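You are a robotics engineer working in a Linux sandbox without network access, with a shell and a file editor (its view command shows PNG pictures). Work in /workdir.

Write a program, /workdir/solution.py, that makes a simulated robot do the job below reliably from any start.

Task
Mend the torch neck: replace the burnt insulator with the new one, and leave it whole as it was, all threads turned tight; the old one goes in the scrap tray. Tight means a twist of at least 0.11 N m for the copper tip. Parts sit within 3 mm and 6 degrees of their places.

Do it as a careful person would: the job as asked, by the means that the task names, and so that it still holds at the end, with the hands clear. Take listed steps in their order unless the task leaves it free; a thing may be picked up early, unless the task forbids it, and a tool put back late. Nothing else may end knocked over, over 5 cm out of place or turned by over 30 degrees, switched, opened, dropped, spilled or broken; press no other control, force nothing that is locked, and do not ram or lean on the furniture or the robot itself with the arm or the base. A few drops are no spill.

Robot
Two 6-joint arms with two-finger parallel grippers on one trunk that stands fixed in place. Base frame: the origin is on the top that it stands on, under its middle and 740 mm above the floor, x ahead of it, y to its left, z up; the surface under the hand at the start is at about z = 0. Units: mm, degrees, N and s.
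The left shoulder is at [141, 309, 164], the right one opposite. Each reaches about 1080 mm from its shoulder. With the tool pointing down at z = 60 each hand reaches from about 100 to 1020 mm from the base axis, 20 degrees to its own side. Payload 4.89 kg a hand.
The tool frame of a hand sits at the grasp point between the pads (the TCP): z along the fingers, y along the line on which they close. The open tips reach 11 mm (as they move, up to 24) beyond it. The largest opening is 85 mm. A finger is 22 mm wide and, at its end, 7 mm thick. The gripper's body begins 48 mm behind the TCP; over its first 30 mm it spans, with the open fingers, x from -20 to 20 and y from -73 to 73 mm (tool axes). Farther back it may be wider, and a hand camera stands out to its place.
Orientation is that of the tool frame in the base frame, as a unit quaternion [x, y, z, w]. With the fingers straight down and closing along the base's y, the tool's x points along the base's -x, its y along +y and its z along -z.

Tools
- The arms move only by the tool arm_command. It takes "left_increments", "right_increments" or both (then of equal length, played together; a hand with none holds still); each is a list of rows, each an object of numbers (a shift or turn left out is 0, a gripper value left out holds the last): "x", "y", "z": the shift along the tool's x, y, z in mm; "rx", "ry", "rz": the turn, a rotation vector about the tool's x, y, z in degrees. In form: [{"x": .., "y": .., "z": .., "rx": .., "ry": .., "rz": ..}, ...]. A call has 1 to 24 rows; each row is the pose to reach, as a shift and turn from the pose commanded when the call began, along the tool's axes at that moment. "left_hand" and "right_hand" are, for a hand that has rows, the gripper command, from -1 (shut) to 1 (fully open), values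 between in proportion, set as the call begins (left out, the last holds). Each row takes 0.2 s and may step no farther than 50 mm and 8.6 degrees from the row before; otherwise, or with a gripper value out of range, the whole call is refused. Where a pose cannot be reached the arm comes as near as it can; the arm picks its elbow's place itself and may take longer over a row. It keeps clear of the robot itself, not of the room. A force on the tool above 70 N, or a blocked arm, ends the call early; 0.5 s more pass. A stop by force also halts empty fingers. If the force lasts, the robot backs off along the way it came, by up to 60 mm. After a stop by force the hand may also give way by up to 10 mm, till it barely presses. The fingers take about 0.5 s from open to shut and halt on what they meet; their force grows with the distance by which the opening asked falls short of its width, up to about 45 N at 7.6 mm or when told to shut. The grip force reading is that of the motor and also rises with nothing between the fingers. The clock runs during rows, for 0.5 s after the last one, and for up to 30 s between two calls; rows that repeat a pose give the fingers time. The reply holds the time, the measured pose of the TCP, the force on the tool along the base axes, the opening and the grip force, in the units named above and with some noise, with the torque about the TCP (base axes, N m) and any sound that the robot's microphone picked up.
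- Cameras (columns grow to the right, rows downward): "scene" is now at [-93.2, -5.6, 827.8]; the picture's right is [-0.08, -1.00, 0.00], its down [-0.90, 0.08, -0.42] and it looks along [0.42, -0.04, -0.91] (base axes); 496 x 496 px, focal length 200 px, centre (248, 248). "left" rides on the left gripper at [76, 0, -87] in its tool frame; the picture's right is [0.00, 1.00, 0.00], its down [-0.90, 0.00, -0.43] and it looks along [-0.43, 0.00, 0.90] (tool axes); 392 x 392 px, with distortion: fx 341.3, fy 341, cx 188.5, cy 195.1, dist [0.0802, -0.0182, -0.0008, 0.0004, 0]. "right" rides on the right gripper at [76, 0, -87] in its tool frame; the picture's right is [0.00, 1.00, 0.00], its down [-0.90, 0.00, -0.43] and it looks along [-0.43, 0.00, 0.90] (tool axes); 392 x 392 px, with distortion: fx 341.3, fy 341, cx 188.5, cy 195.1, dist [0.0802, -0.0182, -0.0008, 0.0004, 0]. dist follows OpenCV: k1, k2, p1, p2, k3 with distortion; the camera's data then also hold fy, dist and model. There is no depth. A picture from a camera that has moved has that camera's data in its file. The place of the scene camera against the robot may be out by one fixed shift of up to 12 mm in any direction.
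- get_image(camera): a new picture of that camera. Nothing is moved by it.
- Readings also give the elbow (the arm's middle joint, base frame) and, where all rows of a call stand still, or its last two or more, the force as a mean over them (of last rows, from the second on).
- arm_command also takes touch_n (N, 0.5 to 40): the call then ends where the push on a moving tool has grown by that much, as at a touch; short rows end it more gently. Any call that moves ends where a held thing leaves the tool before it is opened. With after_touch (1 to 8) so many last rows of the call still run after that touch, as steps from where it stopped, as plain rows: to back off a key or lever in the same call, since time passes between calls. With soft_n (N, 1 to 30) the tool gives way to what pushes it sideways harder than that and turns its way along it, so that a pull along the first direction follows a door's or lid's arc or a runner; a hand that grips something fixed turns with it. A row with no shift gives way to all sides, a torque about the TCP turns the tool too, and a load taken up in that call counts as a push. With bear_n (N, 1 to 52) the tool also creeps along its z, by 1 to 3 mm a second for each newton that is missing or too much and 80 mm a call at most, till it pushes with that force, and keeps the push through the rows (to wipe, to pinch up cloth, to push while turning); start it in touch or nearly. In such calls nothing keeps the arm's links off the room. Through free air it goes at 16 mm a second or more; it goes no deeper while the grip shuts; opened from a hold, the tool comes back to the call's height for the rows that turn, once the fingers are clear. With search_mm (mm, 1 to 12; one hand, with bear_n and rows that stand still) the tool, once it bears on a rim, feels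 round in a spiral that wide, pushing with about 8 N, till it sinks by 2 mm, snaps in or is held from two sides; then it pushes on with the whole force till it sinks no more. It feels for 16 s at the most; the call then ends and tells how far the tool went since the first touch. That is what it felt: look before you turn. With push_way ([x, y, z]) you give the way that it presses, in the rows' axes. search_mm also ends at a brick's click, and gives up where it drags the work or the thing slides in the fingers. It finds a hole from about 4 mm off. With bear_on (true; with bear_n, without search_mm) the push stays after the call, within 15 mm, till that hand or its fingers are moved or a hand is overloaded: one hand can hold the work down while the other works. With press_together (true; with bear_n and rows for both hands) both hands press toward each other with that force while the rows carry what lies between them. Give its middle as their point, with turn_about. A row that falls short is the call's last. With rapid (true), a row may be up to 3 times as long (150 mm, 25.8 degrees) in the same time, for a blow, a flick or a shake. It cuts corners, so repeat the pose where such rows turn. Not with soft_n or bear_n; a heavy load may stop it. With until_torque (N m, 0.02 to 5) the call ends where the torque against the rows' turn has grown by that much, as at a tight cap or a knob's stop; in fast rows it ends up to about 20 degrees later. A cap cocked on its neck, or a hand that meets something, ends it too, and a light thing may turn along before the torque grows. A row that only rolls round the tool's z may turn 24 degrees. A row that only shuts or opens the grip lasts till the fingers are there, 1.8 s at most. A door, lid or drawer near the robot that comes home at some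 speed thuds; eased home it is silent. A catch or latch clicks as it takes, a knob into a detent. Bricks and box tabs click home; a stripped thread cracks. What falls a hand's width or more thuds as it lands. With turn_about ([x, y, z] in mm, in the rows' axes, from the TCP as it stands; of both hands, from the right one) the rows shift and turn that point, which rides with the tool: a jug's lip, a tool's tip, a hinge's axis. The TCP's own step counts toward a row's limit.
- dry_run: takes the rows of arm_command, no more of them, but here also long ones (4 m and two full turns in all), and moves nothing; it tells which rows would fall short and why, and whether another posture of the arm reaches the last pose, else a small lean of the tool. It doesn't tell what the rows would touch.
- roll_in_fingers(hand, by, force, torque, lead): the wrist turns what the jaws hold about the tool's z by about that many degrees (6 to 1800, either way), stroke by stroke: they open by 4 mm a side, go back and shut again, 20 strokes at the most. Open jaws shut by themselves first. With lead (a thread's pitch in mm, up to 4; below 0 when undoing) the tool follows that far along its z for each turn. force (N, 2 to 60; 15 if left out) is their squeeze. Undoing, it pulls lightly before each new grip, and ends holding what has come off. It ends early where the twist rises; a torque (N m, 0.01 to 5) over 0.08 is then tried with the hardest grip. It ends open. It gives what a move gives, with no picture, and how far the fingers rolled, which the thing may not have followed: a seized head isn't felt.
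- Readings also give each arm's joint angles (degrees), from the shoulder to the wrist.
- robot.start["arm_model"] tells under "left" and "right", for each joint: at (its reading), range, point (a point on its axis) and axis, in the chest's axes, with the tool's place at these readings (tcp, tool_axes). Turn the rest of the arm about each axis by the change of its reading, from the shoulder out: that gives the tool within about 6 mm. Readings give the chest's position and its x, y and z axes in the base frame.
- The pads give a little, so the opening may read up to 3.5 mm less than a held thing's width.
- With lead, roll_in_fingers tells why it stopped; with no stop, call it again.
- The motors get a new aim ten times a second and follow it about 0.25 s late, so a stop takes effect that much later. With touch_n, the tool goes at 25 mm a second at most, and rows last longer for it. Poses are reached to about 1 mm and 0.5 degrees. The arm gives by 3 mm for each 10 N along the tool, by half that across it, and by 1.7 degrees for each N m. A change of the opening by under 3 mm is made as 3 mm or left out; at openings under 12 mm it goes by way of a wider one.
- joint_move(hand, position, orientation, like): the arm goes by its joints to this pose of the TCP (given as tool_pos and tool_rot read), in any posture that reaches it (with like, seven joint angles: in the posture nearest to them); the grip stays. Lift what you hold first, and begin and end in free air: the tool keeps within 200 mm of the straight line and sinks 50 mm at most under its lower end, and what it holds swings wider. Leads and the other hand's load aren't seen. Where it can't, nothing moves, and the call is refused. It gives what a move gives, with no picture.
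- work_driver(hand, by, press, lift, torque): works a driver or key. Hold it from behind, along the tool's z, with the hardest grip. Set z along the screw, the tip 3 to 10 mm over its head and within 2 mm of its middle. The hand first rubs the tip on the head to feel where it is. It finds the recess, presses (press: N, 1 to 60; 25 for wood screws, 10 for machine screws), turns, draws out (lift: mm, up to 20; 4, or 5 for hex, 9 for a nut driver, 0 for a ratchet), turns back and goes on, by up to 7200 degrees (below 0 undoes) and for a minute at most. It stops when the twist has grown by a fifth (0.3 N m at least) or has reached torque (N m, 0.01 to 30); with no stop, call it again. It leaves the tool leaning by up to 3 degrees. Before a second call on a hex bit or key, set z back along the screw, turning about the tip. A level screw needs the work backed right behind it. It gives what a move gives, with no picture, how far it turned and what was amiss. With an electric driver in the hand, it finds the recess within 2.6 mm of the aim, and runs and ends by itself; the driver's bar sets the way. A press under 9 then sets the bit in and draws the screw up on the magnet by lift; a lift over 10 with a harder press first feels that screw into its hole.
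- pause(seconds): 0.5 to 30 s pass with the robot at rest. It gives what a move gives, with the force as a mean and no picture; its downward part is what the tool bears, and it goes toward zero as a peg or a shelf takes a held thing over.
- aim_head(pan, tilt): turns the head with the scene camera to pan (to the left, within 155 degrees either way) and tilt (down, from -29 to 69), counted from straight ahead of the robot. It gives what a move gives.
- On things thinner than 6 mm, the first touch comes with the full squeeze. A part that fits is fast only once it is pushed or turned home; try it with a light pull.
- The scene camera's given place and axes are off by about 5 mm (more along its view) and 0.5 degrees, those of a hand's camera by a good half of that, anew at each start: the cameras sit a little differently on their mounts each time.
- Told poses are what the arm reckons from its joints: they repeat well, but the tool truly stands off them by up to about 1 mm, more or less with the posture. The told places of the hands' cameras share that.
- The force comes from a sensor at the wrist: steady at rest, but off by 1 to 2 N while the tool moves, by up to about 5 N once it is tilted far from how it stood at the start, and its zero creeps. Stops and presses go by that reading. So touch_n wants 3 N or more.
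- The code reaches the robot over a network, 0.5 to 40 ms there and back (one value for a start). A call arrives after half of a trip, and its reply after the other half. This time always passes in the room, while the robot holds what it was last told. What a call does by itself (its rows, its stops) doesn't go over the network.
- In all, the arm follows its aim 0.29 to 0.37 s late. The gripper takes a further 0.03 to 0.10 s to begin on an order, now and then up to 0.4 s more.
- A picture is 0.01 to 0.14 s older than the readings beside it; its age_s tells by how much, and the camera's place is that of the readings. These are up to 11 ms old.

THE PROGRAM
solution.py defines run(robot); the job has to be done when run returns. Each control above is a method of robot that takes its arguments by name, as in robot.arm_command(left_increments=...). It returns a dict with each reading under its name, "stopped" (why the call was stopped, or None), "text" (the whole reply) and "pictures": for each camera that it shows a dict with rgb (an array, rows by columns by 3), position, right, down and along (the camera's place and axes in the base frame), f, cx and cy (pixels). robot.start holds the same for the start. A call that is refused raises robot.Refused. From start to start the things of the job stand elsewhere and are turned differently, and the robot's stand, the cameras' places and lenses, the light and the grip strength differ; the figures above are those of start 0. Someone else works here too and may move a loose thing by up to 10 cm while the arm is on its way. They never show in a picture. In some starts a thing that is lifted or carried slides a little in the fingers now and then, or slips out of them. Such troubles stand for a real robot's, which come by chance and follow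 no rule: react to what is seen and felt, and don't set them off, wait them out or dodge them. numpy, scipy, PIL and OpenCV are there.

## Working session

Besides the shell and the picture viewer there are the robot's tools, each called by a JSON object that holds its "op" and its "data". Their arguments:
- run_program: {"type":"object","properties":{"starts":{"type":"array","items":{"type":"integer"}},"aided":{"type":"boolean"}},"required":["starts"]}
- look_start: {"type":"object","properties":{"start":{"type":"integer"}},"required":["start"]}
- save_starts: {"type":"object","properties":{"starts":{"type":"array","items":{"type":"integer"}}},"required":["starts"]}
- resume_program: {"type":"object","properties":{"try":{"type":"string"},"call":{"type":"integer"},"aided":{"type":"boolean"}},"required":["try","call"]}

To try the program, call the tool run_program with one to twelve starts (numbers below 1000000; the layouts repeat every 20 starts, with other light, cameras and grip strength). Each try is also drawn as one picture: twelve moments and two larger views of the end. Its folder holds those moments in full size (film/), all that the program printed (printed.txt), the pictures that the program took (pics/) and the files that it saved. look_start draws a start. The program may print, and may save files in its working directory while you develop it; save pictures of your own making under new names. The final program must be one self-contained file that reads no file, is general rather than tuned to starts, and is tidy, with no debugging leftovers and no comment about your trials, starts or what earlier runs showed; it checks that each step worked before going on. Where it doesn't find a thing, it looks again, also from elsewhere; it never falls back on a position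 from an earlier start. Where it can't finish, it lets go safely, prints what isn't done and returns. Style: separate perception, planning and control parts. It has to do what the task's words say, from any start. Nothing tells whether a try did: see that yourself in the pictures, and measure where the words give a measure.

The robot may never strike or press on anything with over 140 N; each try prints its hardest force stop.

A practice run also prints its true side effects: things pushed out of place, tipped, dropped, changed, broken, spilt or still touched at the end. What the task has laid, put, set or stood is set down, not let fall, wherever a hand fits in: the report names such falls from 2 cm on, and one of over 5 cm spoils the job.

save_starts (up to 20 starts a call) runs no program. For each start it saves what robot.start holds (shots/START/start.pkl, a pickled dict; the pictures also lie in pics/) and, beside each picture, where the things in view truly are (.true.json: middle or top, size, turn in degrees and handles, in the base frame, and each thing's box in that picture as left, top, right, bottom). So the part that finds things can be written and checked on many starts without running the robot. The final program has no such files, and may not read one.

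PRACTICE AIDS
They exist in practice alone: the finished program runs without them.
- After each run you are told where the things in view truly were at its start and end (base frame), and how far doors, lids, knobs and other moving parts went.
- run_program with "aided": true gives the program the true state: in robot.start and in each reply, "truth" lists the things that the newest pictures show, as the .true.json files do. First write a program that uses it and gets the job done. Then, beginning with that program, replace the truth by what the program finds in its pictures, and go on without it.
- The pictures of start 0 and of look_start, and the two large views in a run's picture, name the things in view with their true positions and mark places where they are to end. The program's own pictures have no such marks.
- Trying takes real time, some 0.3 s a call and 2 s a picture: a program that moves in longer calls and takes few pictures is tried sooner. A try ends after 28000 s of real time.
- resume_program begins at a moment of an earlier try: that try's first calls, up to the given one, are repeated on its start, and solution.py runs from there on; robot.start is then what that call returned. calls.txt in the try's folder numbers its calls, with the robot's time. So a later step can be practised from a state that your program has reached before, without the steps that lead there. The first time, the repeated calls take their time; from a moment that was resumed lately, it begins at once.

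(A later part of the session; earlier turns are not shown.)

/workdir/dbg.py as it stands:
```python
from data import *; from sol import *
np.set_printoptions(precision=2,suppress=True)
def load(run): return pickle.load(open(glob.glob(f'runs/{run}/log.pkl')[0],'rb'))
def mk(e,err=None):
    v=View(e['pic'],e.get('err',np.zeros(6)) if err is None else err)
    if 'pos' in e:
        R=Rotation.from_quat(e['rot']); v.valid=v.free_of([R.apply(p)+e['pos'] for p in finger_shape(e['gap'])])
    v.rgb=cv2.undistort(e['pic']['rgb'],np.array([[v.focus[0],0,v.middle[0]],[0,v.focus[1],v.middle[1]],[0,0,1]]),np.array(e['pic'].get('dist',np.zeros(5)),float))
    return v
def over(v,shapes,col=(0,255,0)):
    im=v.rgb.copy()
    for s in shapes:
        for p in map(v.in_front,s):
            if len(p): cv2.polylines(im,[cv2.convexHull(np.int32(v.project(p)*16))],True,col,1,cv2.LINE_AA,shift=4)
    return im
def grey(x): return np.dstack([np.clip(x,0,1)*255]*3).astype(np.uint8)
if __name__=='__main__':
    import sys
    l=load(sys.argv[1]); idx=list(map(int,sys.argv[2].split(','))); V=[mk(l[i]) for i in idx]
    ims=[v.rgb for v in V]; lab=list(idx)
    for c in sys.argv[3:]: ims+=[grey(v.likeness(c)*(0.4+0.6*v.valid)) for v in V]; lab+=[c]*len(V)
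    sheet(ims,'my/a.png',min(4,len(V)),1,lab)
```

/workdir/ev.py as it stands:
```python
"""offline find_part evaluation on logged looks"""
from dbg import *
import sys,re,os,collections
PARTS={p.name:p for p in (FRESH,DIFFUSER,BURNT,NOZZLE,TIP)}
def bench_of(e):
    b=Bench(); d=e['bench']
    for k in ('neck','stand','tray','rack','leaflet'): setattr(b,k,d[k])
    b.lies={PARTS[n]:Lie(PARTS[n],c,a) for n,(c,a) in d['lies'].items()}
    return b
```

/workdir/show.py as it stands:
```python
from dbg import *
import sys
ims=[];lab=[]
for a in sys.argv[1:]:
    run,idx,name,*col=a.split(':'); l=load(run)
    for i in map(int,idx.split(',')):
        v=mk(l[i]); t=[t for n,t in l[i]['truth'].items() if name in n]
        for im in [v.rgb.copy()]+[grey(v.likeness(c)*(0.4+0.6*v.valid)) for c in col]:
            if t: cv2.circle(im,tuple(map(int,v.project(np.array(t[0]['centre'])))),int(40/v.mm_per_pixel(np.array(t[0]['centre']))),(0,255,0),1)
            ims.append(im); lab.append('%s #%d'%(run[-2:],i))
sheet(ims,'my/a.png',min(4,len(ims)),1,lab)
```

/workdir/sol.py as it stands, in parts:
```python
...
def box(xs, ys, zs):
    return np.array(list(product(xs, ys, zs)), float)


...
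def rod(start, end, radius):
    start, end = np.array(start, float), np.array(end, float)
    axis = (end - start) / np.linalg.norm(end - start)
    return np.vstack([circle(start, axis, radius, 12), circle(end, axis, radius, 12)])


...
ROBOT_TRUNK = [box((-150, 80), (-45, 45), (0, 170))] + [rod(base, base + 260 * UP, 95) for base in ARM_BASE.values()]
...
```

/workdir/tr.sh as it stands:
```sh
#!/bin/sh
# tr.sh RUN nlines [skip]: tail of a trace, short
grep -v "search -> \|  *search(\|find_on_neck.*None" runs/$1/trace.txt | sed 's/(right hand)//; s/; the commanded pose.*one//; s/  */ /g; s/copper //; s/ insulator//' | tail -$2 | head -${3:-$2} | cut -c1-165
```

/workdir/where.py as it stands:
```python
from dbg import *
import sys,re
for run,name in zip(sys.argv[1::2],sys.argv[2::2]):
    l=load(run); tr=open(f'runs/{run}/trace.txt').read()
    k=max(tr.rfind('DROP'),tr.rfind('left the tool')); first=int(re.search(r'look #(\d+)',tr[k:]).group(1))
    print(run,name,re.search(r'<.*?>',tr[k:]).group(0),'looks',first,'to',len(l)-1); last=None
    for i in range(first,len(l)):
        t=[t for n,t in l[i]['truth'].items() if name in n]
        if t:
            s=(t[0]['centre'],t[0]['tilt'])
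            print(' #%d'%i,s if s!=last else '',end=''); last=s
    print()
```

{"op": "run_program", "data": {"starts": [20,21,22,23,24,25,26,27,28,29], "aided": true}}

```text
start 20: the program ran to its end; ended at 887 s after 723 calls; force stops 0; side effects: none; picture: runs/027_start20/film.png
truly, at the start (base frame, mm): new insulator middle [251.0, 43.0, 8.0], turned -107.0 degrees; copper nozzle middle [155.0, 145.0, 109.0], turned -90.0 degrees; neck scrap top [172.0, -90.0, 4.0], turned 168.0 degrees; leaflet middle [507.0, 315.0, 133.0], turned -92.0 degrees; scrap tray middle [172.0, -90.0, 14.0], turned 168.0 degrees
truly, at the end (base frame, mm): new insulator middle [155.0, 145.0, 82.0], turned -45.0 degrees; gas diffuser middle [155.0, 145.0, 99.0], turned -165.0 degrees; copper tip middle [155.0, 145.0, 121.0], turned -37.0 degrees; copper nozzle middle [153.0, 100.0, 43.0], turned 60.0 degrees; burnt insulator middle [171.0, -90.0, 15.0], turned -165.0 degrees; neck scrap top [172.0, -90.0, 4.0], turned 168.0 degrees; scrap tray middle [172.0, -90.0, 14.0], turned 168.0 degrees
truly, parts that move: ball valve lever turns from 90 (shut) to 0 (open) degrees: 0 at the start, 0 to 0 on the way, 0 at the end
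Trying again, since the copper nozzle could not be picked up.
Trying again, since the copper nozzle could not be picked up.
Stopped at pushing the nozzle on: the copper nozzle could not be picked up.
real 1096 sim 887 drops nozzle,tip,diffuser,burnt,new,tip,nozzle

start 21: the program ran to its end; ended at 425 s after 319 calls; force stops 0; side effects: none; picture: runs/027_start21/film.png
truly, at the start (base frame, mm): new insulator middle [206.0, -66.0, 8.0], turned -64.0 degrees; copper nozzle middle [205.0, 45.0, 109.0], turned -90.0 degrees; neck scrap top [237.0, -216.0, 4.0], turned 91.0 degrees; leaflet middle [510.0, 147.0, 133.0], turned -99.0 degrees; ball valve lever middle [426.0, -399.0, 48.0], turned to 0.0 degrees (shut 90.0, open 0.0); ball valve middle [420.0, -385.0, 22.0], turned -65.0 degrees; scrap tray middle [237.0, -216.0, 14.0], turned 91.0 degrees
truly, at the end (base frame, mm): new insulator middle [205.0, 45.0, 82.0], turned -71.0 degrees; gas diffuser middle [92.0, 24.0, 9.0], turned -42.0 degrees; copper tip middle [210.0, 160.0, 20.0], turned -146.0 degrees; scrap tray middle [237.0, -216.0, 14.0], turned 91.0 degrees
truly, parts that move: ball valve lever turns from 90 (shut) to 0 (open) degrees: 0 at the start, 0 to 0 on the way, 0 at the end
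Trying again, since there is no free way for the hand.
Trying again, since there is no free way for the hand.
Stopped at fitting the diffuser: there is no free way for the hand.
real 534 sim 425 drops nozzle,tip,diffuser,diffuser

start 22: the program ran to its end; ended at 429 s after 1111 calls; force stops 0; side effects: none; picture: runs/027_start22/film.png
truly, at the start (base frame, mm): copper nozzle middle [255.0, 95.0, 109.0], turned -90.0 degrees; neck scrap top [190.0, -78.0, 4.0], turned 9.0 degrees; leaflet middle [509.0, 390.0, 133.0], turned -99.0 degrees; ball valve lever middle [476.0, -349.0, 48.0], turned to 0.0 degrees (shut 90.0, open 0.0); ball valve middle [470.0, -335.0, 22.0], turned -65.0 degrees
truly, at the end (base frame, mm): new insulator middle [155.0, 42.0, 8.0], turned 93.0 degrees; gas diffuser middle [255.0, 95.0, 99.0], turned -90.0 degrees; copper tip middle [255.0, 95.0, 121.0], turned -90.0 degrees; copper nozzle middle [-42.0, 121.0, 14.0], turned -103.0 degrees; burnt insulator middle [255.0, 95.0, 82.0], turned -90.0 degrees; neck scrap top [190.0, -78.0, 4.0], turned 9.0 degrees; leaflet middle [509.0, 390.0, 133.0], turned -99.0 degrees
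truly, parts that move: ball valve lever turns from 90 (shut) to 0 (open) degrees: 0 at the start, 0 to 0 on the way, 0 at the end
Trying again, since the copper nozzle was not found.
The left hand gives up: the copper nozzle was not found.
Trying again, since the copper nozzle was not found.
The left hand gives up: the copper nozzle was not found.
Stopped at taking off the nozzle: the copper nozzle was not found.
real 855 sim 429 drops nozzle

start 23: the program ran to its end; ended at 598 s after 1025 calls; force stops 0; side effects: none; picture: runs/027_start23/film.png
truly, at the start (base frame, mm): copper nozzle middle [305.0, 95.0, 109.0], turned -90.0 degrees; neck scrap top [343.0, -69.0, 4.0], turned -74.0 degrees; leaflet middle [527.0, 382.0, 133.0], turned -71.0 degrees; scrap tray middle [343.0, -69.0, 14.0], turned -74.0 degrees; ball valve middle [520.0, -335.0, 22.0], turned -65.0 degrees
truly, at the end (base frame, mm): new insulator middle [305.0, 95.0, 82.0], turned -8.0 degrees; copper nozzle middle [305.0, 95.0, 109.0], turned 85.0 degrees; burnt insulator middle [342.0, -69.0, 12.0], turned -90.0 degrees; neck scrap top [343.0, -69.0, 4.0], turned -74.0 degrees; scrap tray middle [343.0, -69.0, 14.0], turned -74.0 degrees; ball valve middle [520.0, -335.0, 22.0], turned -65.0 degrees
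truly, parts that move: ball valve lever turns from 90 (shut) to 0 (open) degrees: 0 at the start, 0 to 0 on the way, 0 at the end
Trying again, since the copper nozzle was not found.
The neck is mended and the burnt insulator lies in the scrap tray.
real 993 sim 598 drops new,nozzle

start 24: the program ran to its end; ended at 327 s after 291 calls; force stops 0; side effects: none; picture: runs/027_start24/film.png
truly, at the start (base frame, mm): copper nozzle middle [305.0, 45.0, 109.0], turned -90.0 degrees; neck scrap top [401.0, -109.0, 4.0], turned -100.0 degrees; leaflet middle [551.0, 282.0, 133.0], turned -72.0 degrees; ball valve lever middle [526.0, -399.0, 48.0], turned to 0.0 degrees (shut 90.0, open 0.0); ball valve middle [520.0, -385.0, 22.0], turned -65.0 degrees; scrap tray middle [401.0, -109.0, 14.0], turned -100.0 degrees
truly, at the end (base frame, mm): gas diffuser middle [305.0, 45.0, 99.0], turned -90.0 degrees; copper tip middle [305.0, 45.0, 121.0], turned -90.0 degrees; copper nozzle middle [303.0, 4.0, 43.0], turned -90.0 degrees; burnt insulator middle [305.0, 45.0, 82.0], turned -90.0 degrees; neck scrap top [401.0, -109.0, 4.0], turned -100.0 degrees; scrap tray middle [401.0, -109.0, 14.0], turned -100.0 degrees; leaflet middle [551.0, 282.0, 133.0], turned -72.0 degrees
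truly, parts that move: ball valve lever turns from 90 (shut) to 0 (open) degrees: 0 at the start, 0 to 0 on the way, 0 at the end
Trying again, since the copper nozzle could not be picked up.
Trying again, since the copper nozzle could not be picked up.
Stopped at taking off the nozzle: the copper nozzle could not be picked up.
real 391 sim 327 drops nozzle

start 25: the program ran to its end; ended at 696 s after 458 calls; force stops 0; side effects: none; picture: runs/027_start25/film.png
truly, at the start (base frame, mm): new insulator middle [230.0, 75.0, 8.0], turned -44.0 degrees; copper nozzle middle [305.0, 145.0, 109.0], turned -90.0 degrees; neck scrap top [360.0, -103.0, 4.0], turned -103.0 degrees; leaflet middle [569.0, 406.0, 133.0], turned -106.0 degrees; ball valve lever middle [526.0, -299.0, 48.0], turned to 0.0 degrees (shut 90.0, open 0.0); ball valve middle [520.0, -285.0, 22.0], turned -65.0 degrees; scrap tray middle [360.0, -103.0, 14.0], turned -103.0 degrees
truly, at the end (base frame, mm): new insulator middle [305.0, 145.0, 82.0], turned -44.0 degrees; gas diffuser middle [305.0, 145.0, 99.0], turned 82.0 degrees; copper tip middle [305.0, 145.0, 121.0], turned -17.0 degrees; leaflet middle [569.0, 406.0, 133.0], turned -106.0 degrees
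truly, parts that move: ball valve lever turns from 90 (shut) to 0 (open) degrees: 0 at the start, 0 to 0 on the way, 0 at the end
Looking for it, since the copper nozzle slipped out of the fingers.
Trying again, since the copper nozzle was not found.
The left hand gives up: the copper nozzle was not found.
Trying again, since the copper nozzle was not found.
The left hand gives up: the copper nozzle was not found.
Stopped at pushing the nozzle on: the copper nozzle was not found.
real 821 sim 696 drops diffuser,new

start 26: the program ran to its end; ended at 152 s after 91 calls; force stops 0; side effects: none; picture: runs/027_start26/film.png
truly, at the start (base frame, mm): copper nozzle middle [305.0, 95.0, 109.0], turned -90.0 degrees; neck scrap top [381.0, -56.0, 4.0], turned 37.0 degrees; leaflet middle [528.0, 324.0, 133.0], turned -82.0 degrees; scrap tray middle [381.0, -56.0, 14.0], turned 37.0 degrees; ball valve lever middle [526.0, -349.0, 48.0], turned to 0.0 degrees (shut 90.0, open 0.0); ball valve middle [520.0, -335.0, 22.0], turned -65.0 degrees
truly, at the end (base frame, mm): new insulator middle [207.0, -16.0, 8.0], turned -5.0 degrees; gas diffuser middle [305.0, 95.0, 99.0], turned -90.0 degrees; copper tip middle [239.0, -80.0, 20.0], turned -171.0 degrees; copper nozzle middle [300.0, 205.0, 35.0], turned -95.0 degrees; burnt insulator middle [305.0, 95.0, 82.0], turned -90.0 degrees; neck scrap top [381.0, -56.0, 4.0], turned 37.0 degrees; scrap tray middle [381.0, -56.0, 14.0], turned 37.0 degrees
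truly, parts that move: ball valve lever turns from 90 (shut) to 0 (open) degrees: 0 at the start, 0 to 0 on the way, 0 at the end
Looking for it, since the copper tip slipped out of the fingers.
Stopped at unscrewing the tip: the right arm was held up: stopped in row 3 (right hand): the held thing left the tool; the commanded pose is now the m
real 190 sim 152 drops tip

start 27: the program ran to its end; ended at 313 s after 288 calls; force stops 0; side effects: none; picture: runs/027_start27/film.png
truly, at the start (base frame, mm): copper nozzle middle [255.0, 95.0, 109.0], turned -90.0 degrees; neck scrap top [435.0, -106.0, 4.0], turned -60.0 degrees; leaflet middle [505.0, 338.0, 133.0], turned -71.0 degrees; scrap tray middle [435.0, -106.0, 14.0], turned -60.0 degrees; ball valve lever middle [476.0, -349.0, 48.0], turned to 0.0 degrees (shut 90.0, open 0.0); ball valve middle [470.0, -335.0, 22.0], turned -65.0 degrees
truly, at the end (base frame, mm): gas diffuser middle [255.0, 95.0, 99.0], turned -90.0 degrees; copper tip middle [255.0, 95.0, 121.0], turned -90.0 degrees; copper nozzle middle [255.0, 51.0, 43.0], turned -90.0 degrees; burnt insulator middle [255.0, 95.0, 82.0], turned -90.0 degrees; neck scrap top [435.0, -106.0, 4.0], turned -60.0 degrees; scrap tray middle [435.0, -106.0, 14.0], turned -60.0 degrees; leaflet middle [505.0, 338.0, 133.0], turned -71.0 degrees
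truly, parts that move: ball valve lever turns from 90 (shut) to 0 (open) degrees: 0 at the start, 0 to 0 on the way, 0 at the end
Trying again, since the copper nozzle could not be picked up.
Trying again, since the copper nozzle could not be picked up.
Stopped at taking off the nozzle: the copper nozzle could not be picked up.
real 392 sim 313 drops nozzle

start 28: the program ran to its end; ended at 598 s after 428 calls; force stops 0; side effects: none; picture: runs/027_start28/film.png
truly, at the start (base frame, mm): copper nozzle middle [305.0, 95.0, 109.0], turned -90.0 degrees; neck scrap top [417.0, -130.0, 4.0], turned -100.0 degrees; leaflet middle [605.0, 318.0, 133.0], turned -74.0 degrees; scrap tray middle [417.0, -130.0, 14.0], turned -100.0 degrees; ball valve lever middle [526.0, -349.0, 48.0], turned to 0.0 degrees (shut 90.0, open 0.0); ball valve middle [520.0, -335.0, 22.0], turned -65.0 degrees
truly, at the end (base frame, mm): copper tip middle [305.0, 95.0, 121.0], turned -8.0 degrees; copper nozzle middle [305.0, 95.0, 109.0], turned -90.0 degrees; burnt insulator middle [420.0, -129.0, 12.0], turned -90.0 degrees; neck scrap top [417.0, -130.0, 4.0], turned -100.0 degrees; scrap tray middle [417.0, -130.0, 14.0], turned -100.0 degrees; ball valve middle [520.0, -335.0, 22.0], turned -65.0 degrees
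truly, parts that move: ball valve lever turns from 90 (shut) to 0 (open) degrees: 0 at the start, 0 to 0 on the way, 0 at the end
The neck is mended and the burnt insulator lies in the scrap tray.
real 766 sim 598 drops nozzle,tip,diffuser,burnt,tip

start 29: the program ran to its end; ended at 464 s after 314 calls; force stops 0; side effects: none; picture: runs/027_start29/film.png
truly, at the start (base frame, mm): copper nozzle middle [255.0, 95.0, 109.0], turned -90.0 degrees; neck scrap top [266.0, -88.0, 4.0], turned -124.0 degrees; leaflet middle [583.0, 230.0, 133.0], turned -84.0 degrees; ball valve lever middle [476.0, -349.0, 48.0], turned to 0.0 degrees (shut 90.0, open 0.0)
truly, at the end (base frame, mm): copper nozzle middle [255.0, 95.0, 109.0], turned -90.0 degrees; burnt insulator middle [267.0, -89.0, 12.0], turned -106.0 degrees; neck scrap top [266.0, -88.0, 4.0], turned -124.0 degrees; scrap tray middle [266.0, -88.0, 14.0], turned -124.0 degrees; ball valve lever middle [476.0, -349.0, 48.0], turned to 0.0 degrees (shut 90.0, open 0.0); ball valve middle [470.0, -335.0, 22.0], turned -65.0 degrees
truly, parts that move: ball valve lever turns from 90 (shut) to 0 (open) degrees: 0 at the start, 0 to 0 on the way, 0 at the end
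The neck is mended and the burnt insulator lies in the scrap tray.
real 620 sim 464 drops tip,diffuser,burnt,diffuser
```

```bash
cd /workdir; echo == 27; grep -n DROP runs/027_start27/trace.txt; ./tr.sh 027_start27 1000 | sed -n '22,50p'; echo == 26; ./tr.sh 027_start26 12; echo == 25; python3 where.py 027_start25 nozzle; grep -B6 -A8 "left the tool\|slipped" runs/027_start25/trace.txt | cut -c1-170 | head -30; echo == 22; python3 where.py 027_start22 nozzle; echo == 23;  python3 where.py 027_start23 nozzle; echo == 21; python3 where.py 027_start21 diffuser
```

```text
== 27
27:  47.7    DROP copper nozzle at <[255.1  44.9 172.1] y0 t0>
 43.3 !! heard: pop <[255. 95.4 142. ] y0 t0> Tz -0.04
 44.5 lift_off -> True 
 44.5 park(nozzle)
 44.5 free_placing([255. 95.4]) -> G<[255.3 -20. 44.1] y0 t0> w28 g48 
 44.5 set_down(G<[255.3 -20. 44.1] y0 t0> w28 g48)
 47.7 DROP nozzle at <[255.1 44.9 172.1] y0 t0>
 49.5 sight(nozzle)
 52.4 look #8 <[255.5 28.2 250. ] y0 t0>
 52.4 find_part(nozzle) -> None 
 56.2 look #9 <[255.5 28.2 250. ] y180 t0>
 56.2 find_part(nozzle) -> None 
 63.9 look #10 <[255. -74.6 380. ] y0 t0>
 63.9 find_part(nozzle) -> <nozzle [254.5 49.6 43. ] up> err [-0.5 -1.4 0. ] tilt 0 yaw -90.0
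 69.6 look #11 <[254.5 49.6 124. ] y75 t0>
 69.6 find_part(nozzle,([254.5 49.6 43. ],130)) -> <nozzle [254.8 51.5 43. ] up> err [-0.2 0.5 0. ] tilt 0 yaw -90.0
 69.6 sight -> <nozzle [254.8 51.5 43. ] up> 
 69.6 take(<nozzle [254.8 51.5 43. ] up>,G<[254.8 51.5 52. ] y75 t0> w28 g48)
stopped in row 14 : the force on the tool changed by as much as was asked; the commanded pose now lies on the row's line, as far along as the tool got
 75.4 !! stopped in row 14 : the force on the tool changed by as much as was asked; the commanded pose now lies on the row's line, as far along as the tool got <[254
 75.4 feel_down(52.00,5) -> True at [254.9 52.5 57.7] F [ 0.3 -0.2 1.2] Tz -0.02 gap 48.1 gf 0
 77.3 take -> False 
 77.3 sight(nozzle)
 79.6 look #12 <[254.8 51.5 124. ] y75 t0>
 79.6 find_part(nozzle,([254.8 51.5 43. ],130)) -> <nozzle [254.3 51. 43. ] up> err [-0.7 -0. 0. ] tilt 0 yaw -90.0
 79.6 sight -> <nozzle [254.3 51. 43. ] up> 
 79.6 take(<nozzle [254.3 51. 43. ] up>,G<[254.3 51. 52. ] y75 t0> w28 g48)
 85.4 feel_down(52.00,5) -> True at [254.6 51.9 57.5] F [ 0.6 -0.1 0.4] Tz 0.00 gap 48.1 gf 0
 87.2 take -> False 
 87.2 sight(nozzle)
== 26
 143.4 feel_down(33.00,5) -> False at [257. -34.3 33.1] F [-0.3 0.1 -0.4] Tz 0.01 gap 34.7 gf 0
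 145.4 look #11 <[257.9 -33.5 33. ] y0 t0>
 145.4 find_again(<tip [257.3 -34. 20. ] up>) -> <tip [256.6 -33.8 20. ] up> err [-0.4 -0.8 0. ] tilt 0 yaw -163.0
 146.4 grip(<tip [257.3 -34. 20. ] up>,15) -> True at [258.1 -33.2 33.1] F [-0.6 0.8 -0.5] Tz 0.00 gap 15.0 gf 56
 146.4 take -> True 
 146.4 park(tip)
 146.4 free_placing([305.5 94.4]) -> G<[240.8 -80. 33.1] y0 t0> w15 g35 
 146.4 set_down(G<[240.8 -80. 33.1] y0 t0> w15 g35)
 149.2 PRINT Looking for it, since the tip slipped out of the fingers.
 150.0 !! stopped in row 3 : the held thing left the tool <[239.6 -80. 86.6] y0 t0> Tz 0.00
 150.0 PRINT Stopped at unscrewing the tip: the right arm was held up: stopped in row 3 : the held thing left the tool; the commanded pose is now the m
 150.0 hands_clear()
== 25
027_start25 nozzle <[265.  108.1 122. ] y15 t0> looks 18 to 82
 #18 ([300.0, 40.0, 35.0], 0) #19  #20  #21  #22  #23  #24  #25  #26  #27  #28  #29  #30  #31  #32 ([785.0, -199.0, 13.0], 91) #33  #34  #35  #36  #37  #38  #39  #40  #41  #42  #43  #44  #45  #46  #47  #48  #49  #50  #51  #52  #53  #54  #55  #56  #57  #58  #59  #60  #61  #62  #63  #64  #65  #66  #67  #68  #69  #70  #71  #72  #73  #74  #75  #76  #77  #78  #79  #80  #81  #82 
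 380.6   look #31 <[298.1  40.5  44. ] y90 t0>
 380.6    find_by_bore(<nozzle [299.7  40.1  35. ] up>,5) -> <nozzle [299.7  40.1  35. ] up> err [-0.3  0.1  0. ] tilt 0 yaw -90.0
 380.6   find_again(<nozzle [299.7  40.1  35. ] up>) -> <nozzle [299.7  40.1  35. ] up> err [-0.3  0.1  0. ] tilt 0 yaw -90.0
 381.9   grip(<nozzle [299.7  40.1  35. ] up>,28) -> True at [299.4  40.   44.5] F [ 0.6  0.2 -0.3] Tz -0.02 gap 28.1 gf 47
 381.9  take -> True 
 381.9  push_on(copper nozzle)
 386.2  PRINT Looking for it, since the copper nozzle slipped out of the fingers.
 388.1  sight(copper nozzle)
 391.5   !! heard: thud <[304.9 144.9 250. ] y0 t0> Tz -0.03
 391.5   look #32 <[304.9 144.9 250. ] y0 t0>
 391.5   find_part(copper nozzle) -> None 
 395.3   look #33 <[304.9 144.9 250. ] y180 t0>
 395.3   find_part(copper nozzle) -> None 
 403.0   look #34 <[304.6 -25.  380. ] y0 t0>
 403.0   find_part(copper nozzle) -> None 
== 22
027_start22 nozzle <[273.4  47.9 178.1] y0 t0> looks 8 to 61
 #8 ([-42.0, 121.0, 14.0], 90) #9  #10  #11  #12  #13  #14  #15  #16  #17  #18  #19  #20  #21  #22  #23  #24  #25  #26  #27  #28  #29  #30  #31  #32  #33  #34  #35  #36  #37  #38  #39  #40  #41  #42  #43  #44  #45  #46  #47  #48  #49  #50  #51  #52  #53  #54  #55  #56  #57  #58  #59  #60  #61 
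== 23
027_start23 nozzle <[358.6 130.4 135.2] y75 t0> looks 27 to 51
 #27 ([343.0, 424.0, 14.0], 90) #28  #29  #30  #31  #32  #33  #34  #35  #36  #37  #38  #39  #40  #41  #42  #43 ([329.0, 326.0, 14.0], 90) #44  #45 ([330.0, 326.0, 35.0], 0) #46  #47 ([406.0, 159.0, 35.0], 0) #48  #49  #50 ([305.0, 95.0, 109.0], 0) #51 
== 21
027_start21 diffuser <[226.3   8.6 146. ] y-15 t0> looks 50 to 54
 #51 ([92.0, 24.0, 9.0], 0) #52  #53  #54 
```

```bash
cd /workdir && grep "look #" runs/027_start25/trace.txt | sed -n '33,48p' | cut -c1-70; python3 show.py 027_start25:36,37:nozzle:copper 027_start22:14,19:nozzle:copper
```

```text
 395.3   look #33 <[304.9 144.9 250. ] y180 t0>
 403.0   look #34 <[304.6 -25.  380. ] y0 t0>
 406.5   look #35 <[304.6 275.  380. ] y0 t0>
 409.7   look #36 <[474.6  85.  380. ] y0 t0>
 412.6   look #37 <[ 474.6 -115.   380. ] y0 t0>
 419.9   look #38 <[304.6 145.  380. ] y180 t0>
 424.2   look #39 <[364.6 305.  380. ] y90 t0>
 431.4   look #40 <[364.6 -15.  380. ] y-90 t0>
 438.8   look #41 <[344.6  85.  380. ] y90 t0>
 446.1   look #42 <[344.6 205.  380. ] y-90 t0>
 455.5   look #43 <[304.6 -55.  380. ] y180 t0>
 459.2   look #44 <[304.6 305.  380. ] y180 t0>
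 473.3    look #45 <[330. 450. 380.] y0 t0>
 477.1    look #46 <[330. 450. 380.] y180 t0>
 481.5    look #47 <[300. 600. 380.] y90 t0>
 488.7    look #48 <[330. 450. 380.] y-90 t0>
```

View /workdir/my/a.png

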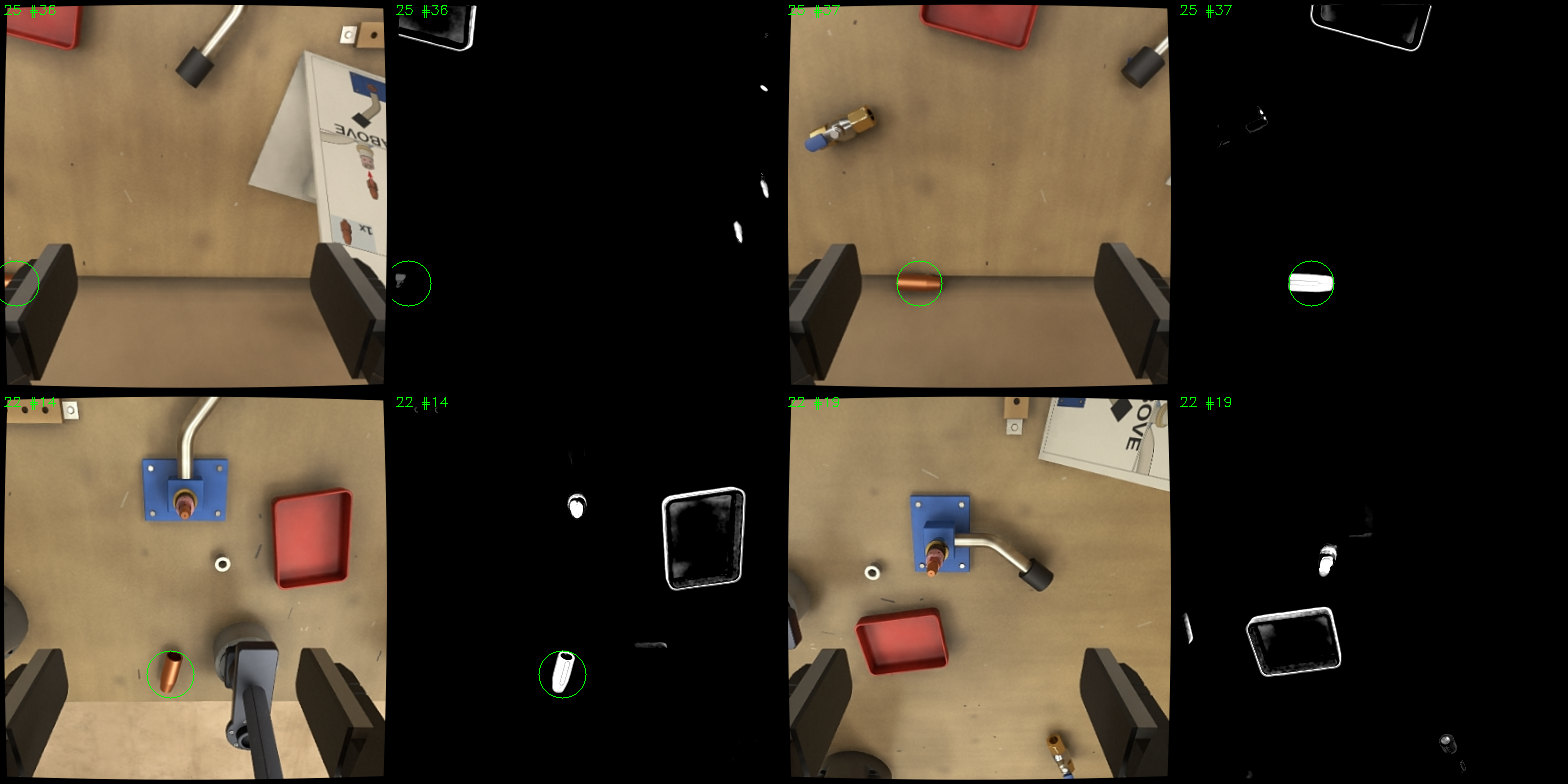

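```bash
cd /workdir && grep "look #" runs/027_start21/trace.txt | tail -5 | cut -c1-70; grep "look #" runs/027_start22/trace.txt | sed -n '9,24p' | cut -c1-70; cat > t9.py <<'E'
from ev import *
l=load('027_start22'); l2=load('027_start21')
T=[rod((0,0,0),(0,0,100),48),box((-110,50),(-27,27),(100,150))]
ims=[cv2.resize(over(mk(e),[T]+[ROBOT_TRUNK[1:]]),None,fx=1.3,fy=1.3) for e in (l[14],l[20],l[21],l2[51],l2[52],l2[53])]
cv2.imwrite('my/a.png',np.vstack([np.hstack(ims[:3]),np.hstack(ims[3:])])[...,::-1])
E
python3 t9.py
```

```text
 404.4   look #50 <[214.2  34.1 250. ] y0 t0>
 408.1   look #51 <[214.2  34.1 250. ] y180 t0>
 411.7   look #52 <[92.3 24.5 64. ] y180 t0>
 417.4   look #53 <[92.8 24.3 64. ] y180 t0>
 422.9   look #54 <[93.  24.5 64. ] y180 t0>
  58.1   look #9 <[280.1  31.2 250. ] y180 t0>
  72.8   look #10 <[254.8 -74.5 380. ] y0 t0>
  76.2   look #11 <[254.8 225.5 380. ] y0 t0>
  79.3   look #12 <[424.8  35.5 380. ] y0 t0>
  82.3   look #13 <[ 424.8 -164.5  380. ] y0 t0>
  89.5   look #14 <[254.8  95.5 380. ] y180 t0>
 101.3   look #15 <[314.8 255.5 380. ] y90 t0>
 108.5   look #16 <[314.8 -64.5 380. ] y-90 t0>
 112.9   look #17 <[454.8 245.5 380. ] y0 t0>
 117.2   look #18 <[294.8  35.5 380. ] y90 t0>
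 124.4   look #19 <[294.8 155.5 380. ] y-90 t0>
 133.8   look #20 <[ 254.8 -104.5  380. ] y180 t0>
 137.4   look #21 <[254.8 255.5 380. ] y180 t0>
 160.2    look #22 <[330. 450. 380.] y0 t0>
 164.0    look #23 <[330. 450. 380.] y180 t0>
 168.3    look #24 <[300. 600. 380.] y90 t0>
```

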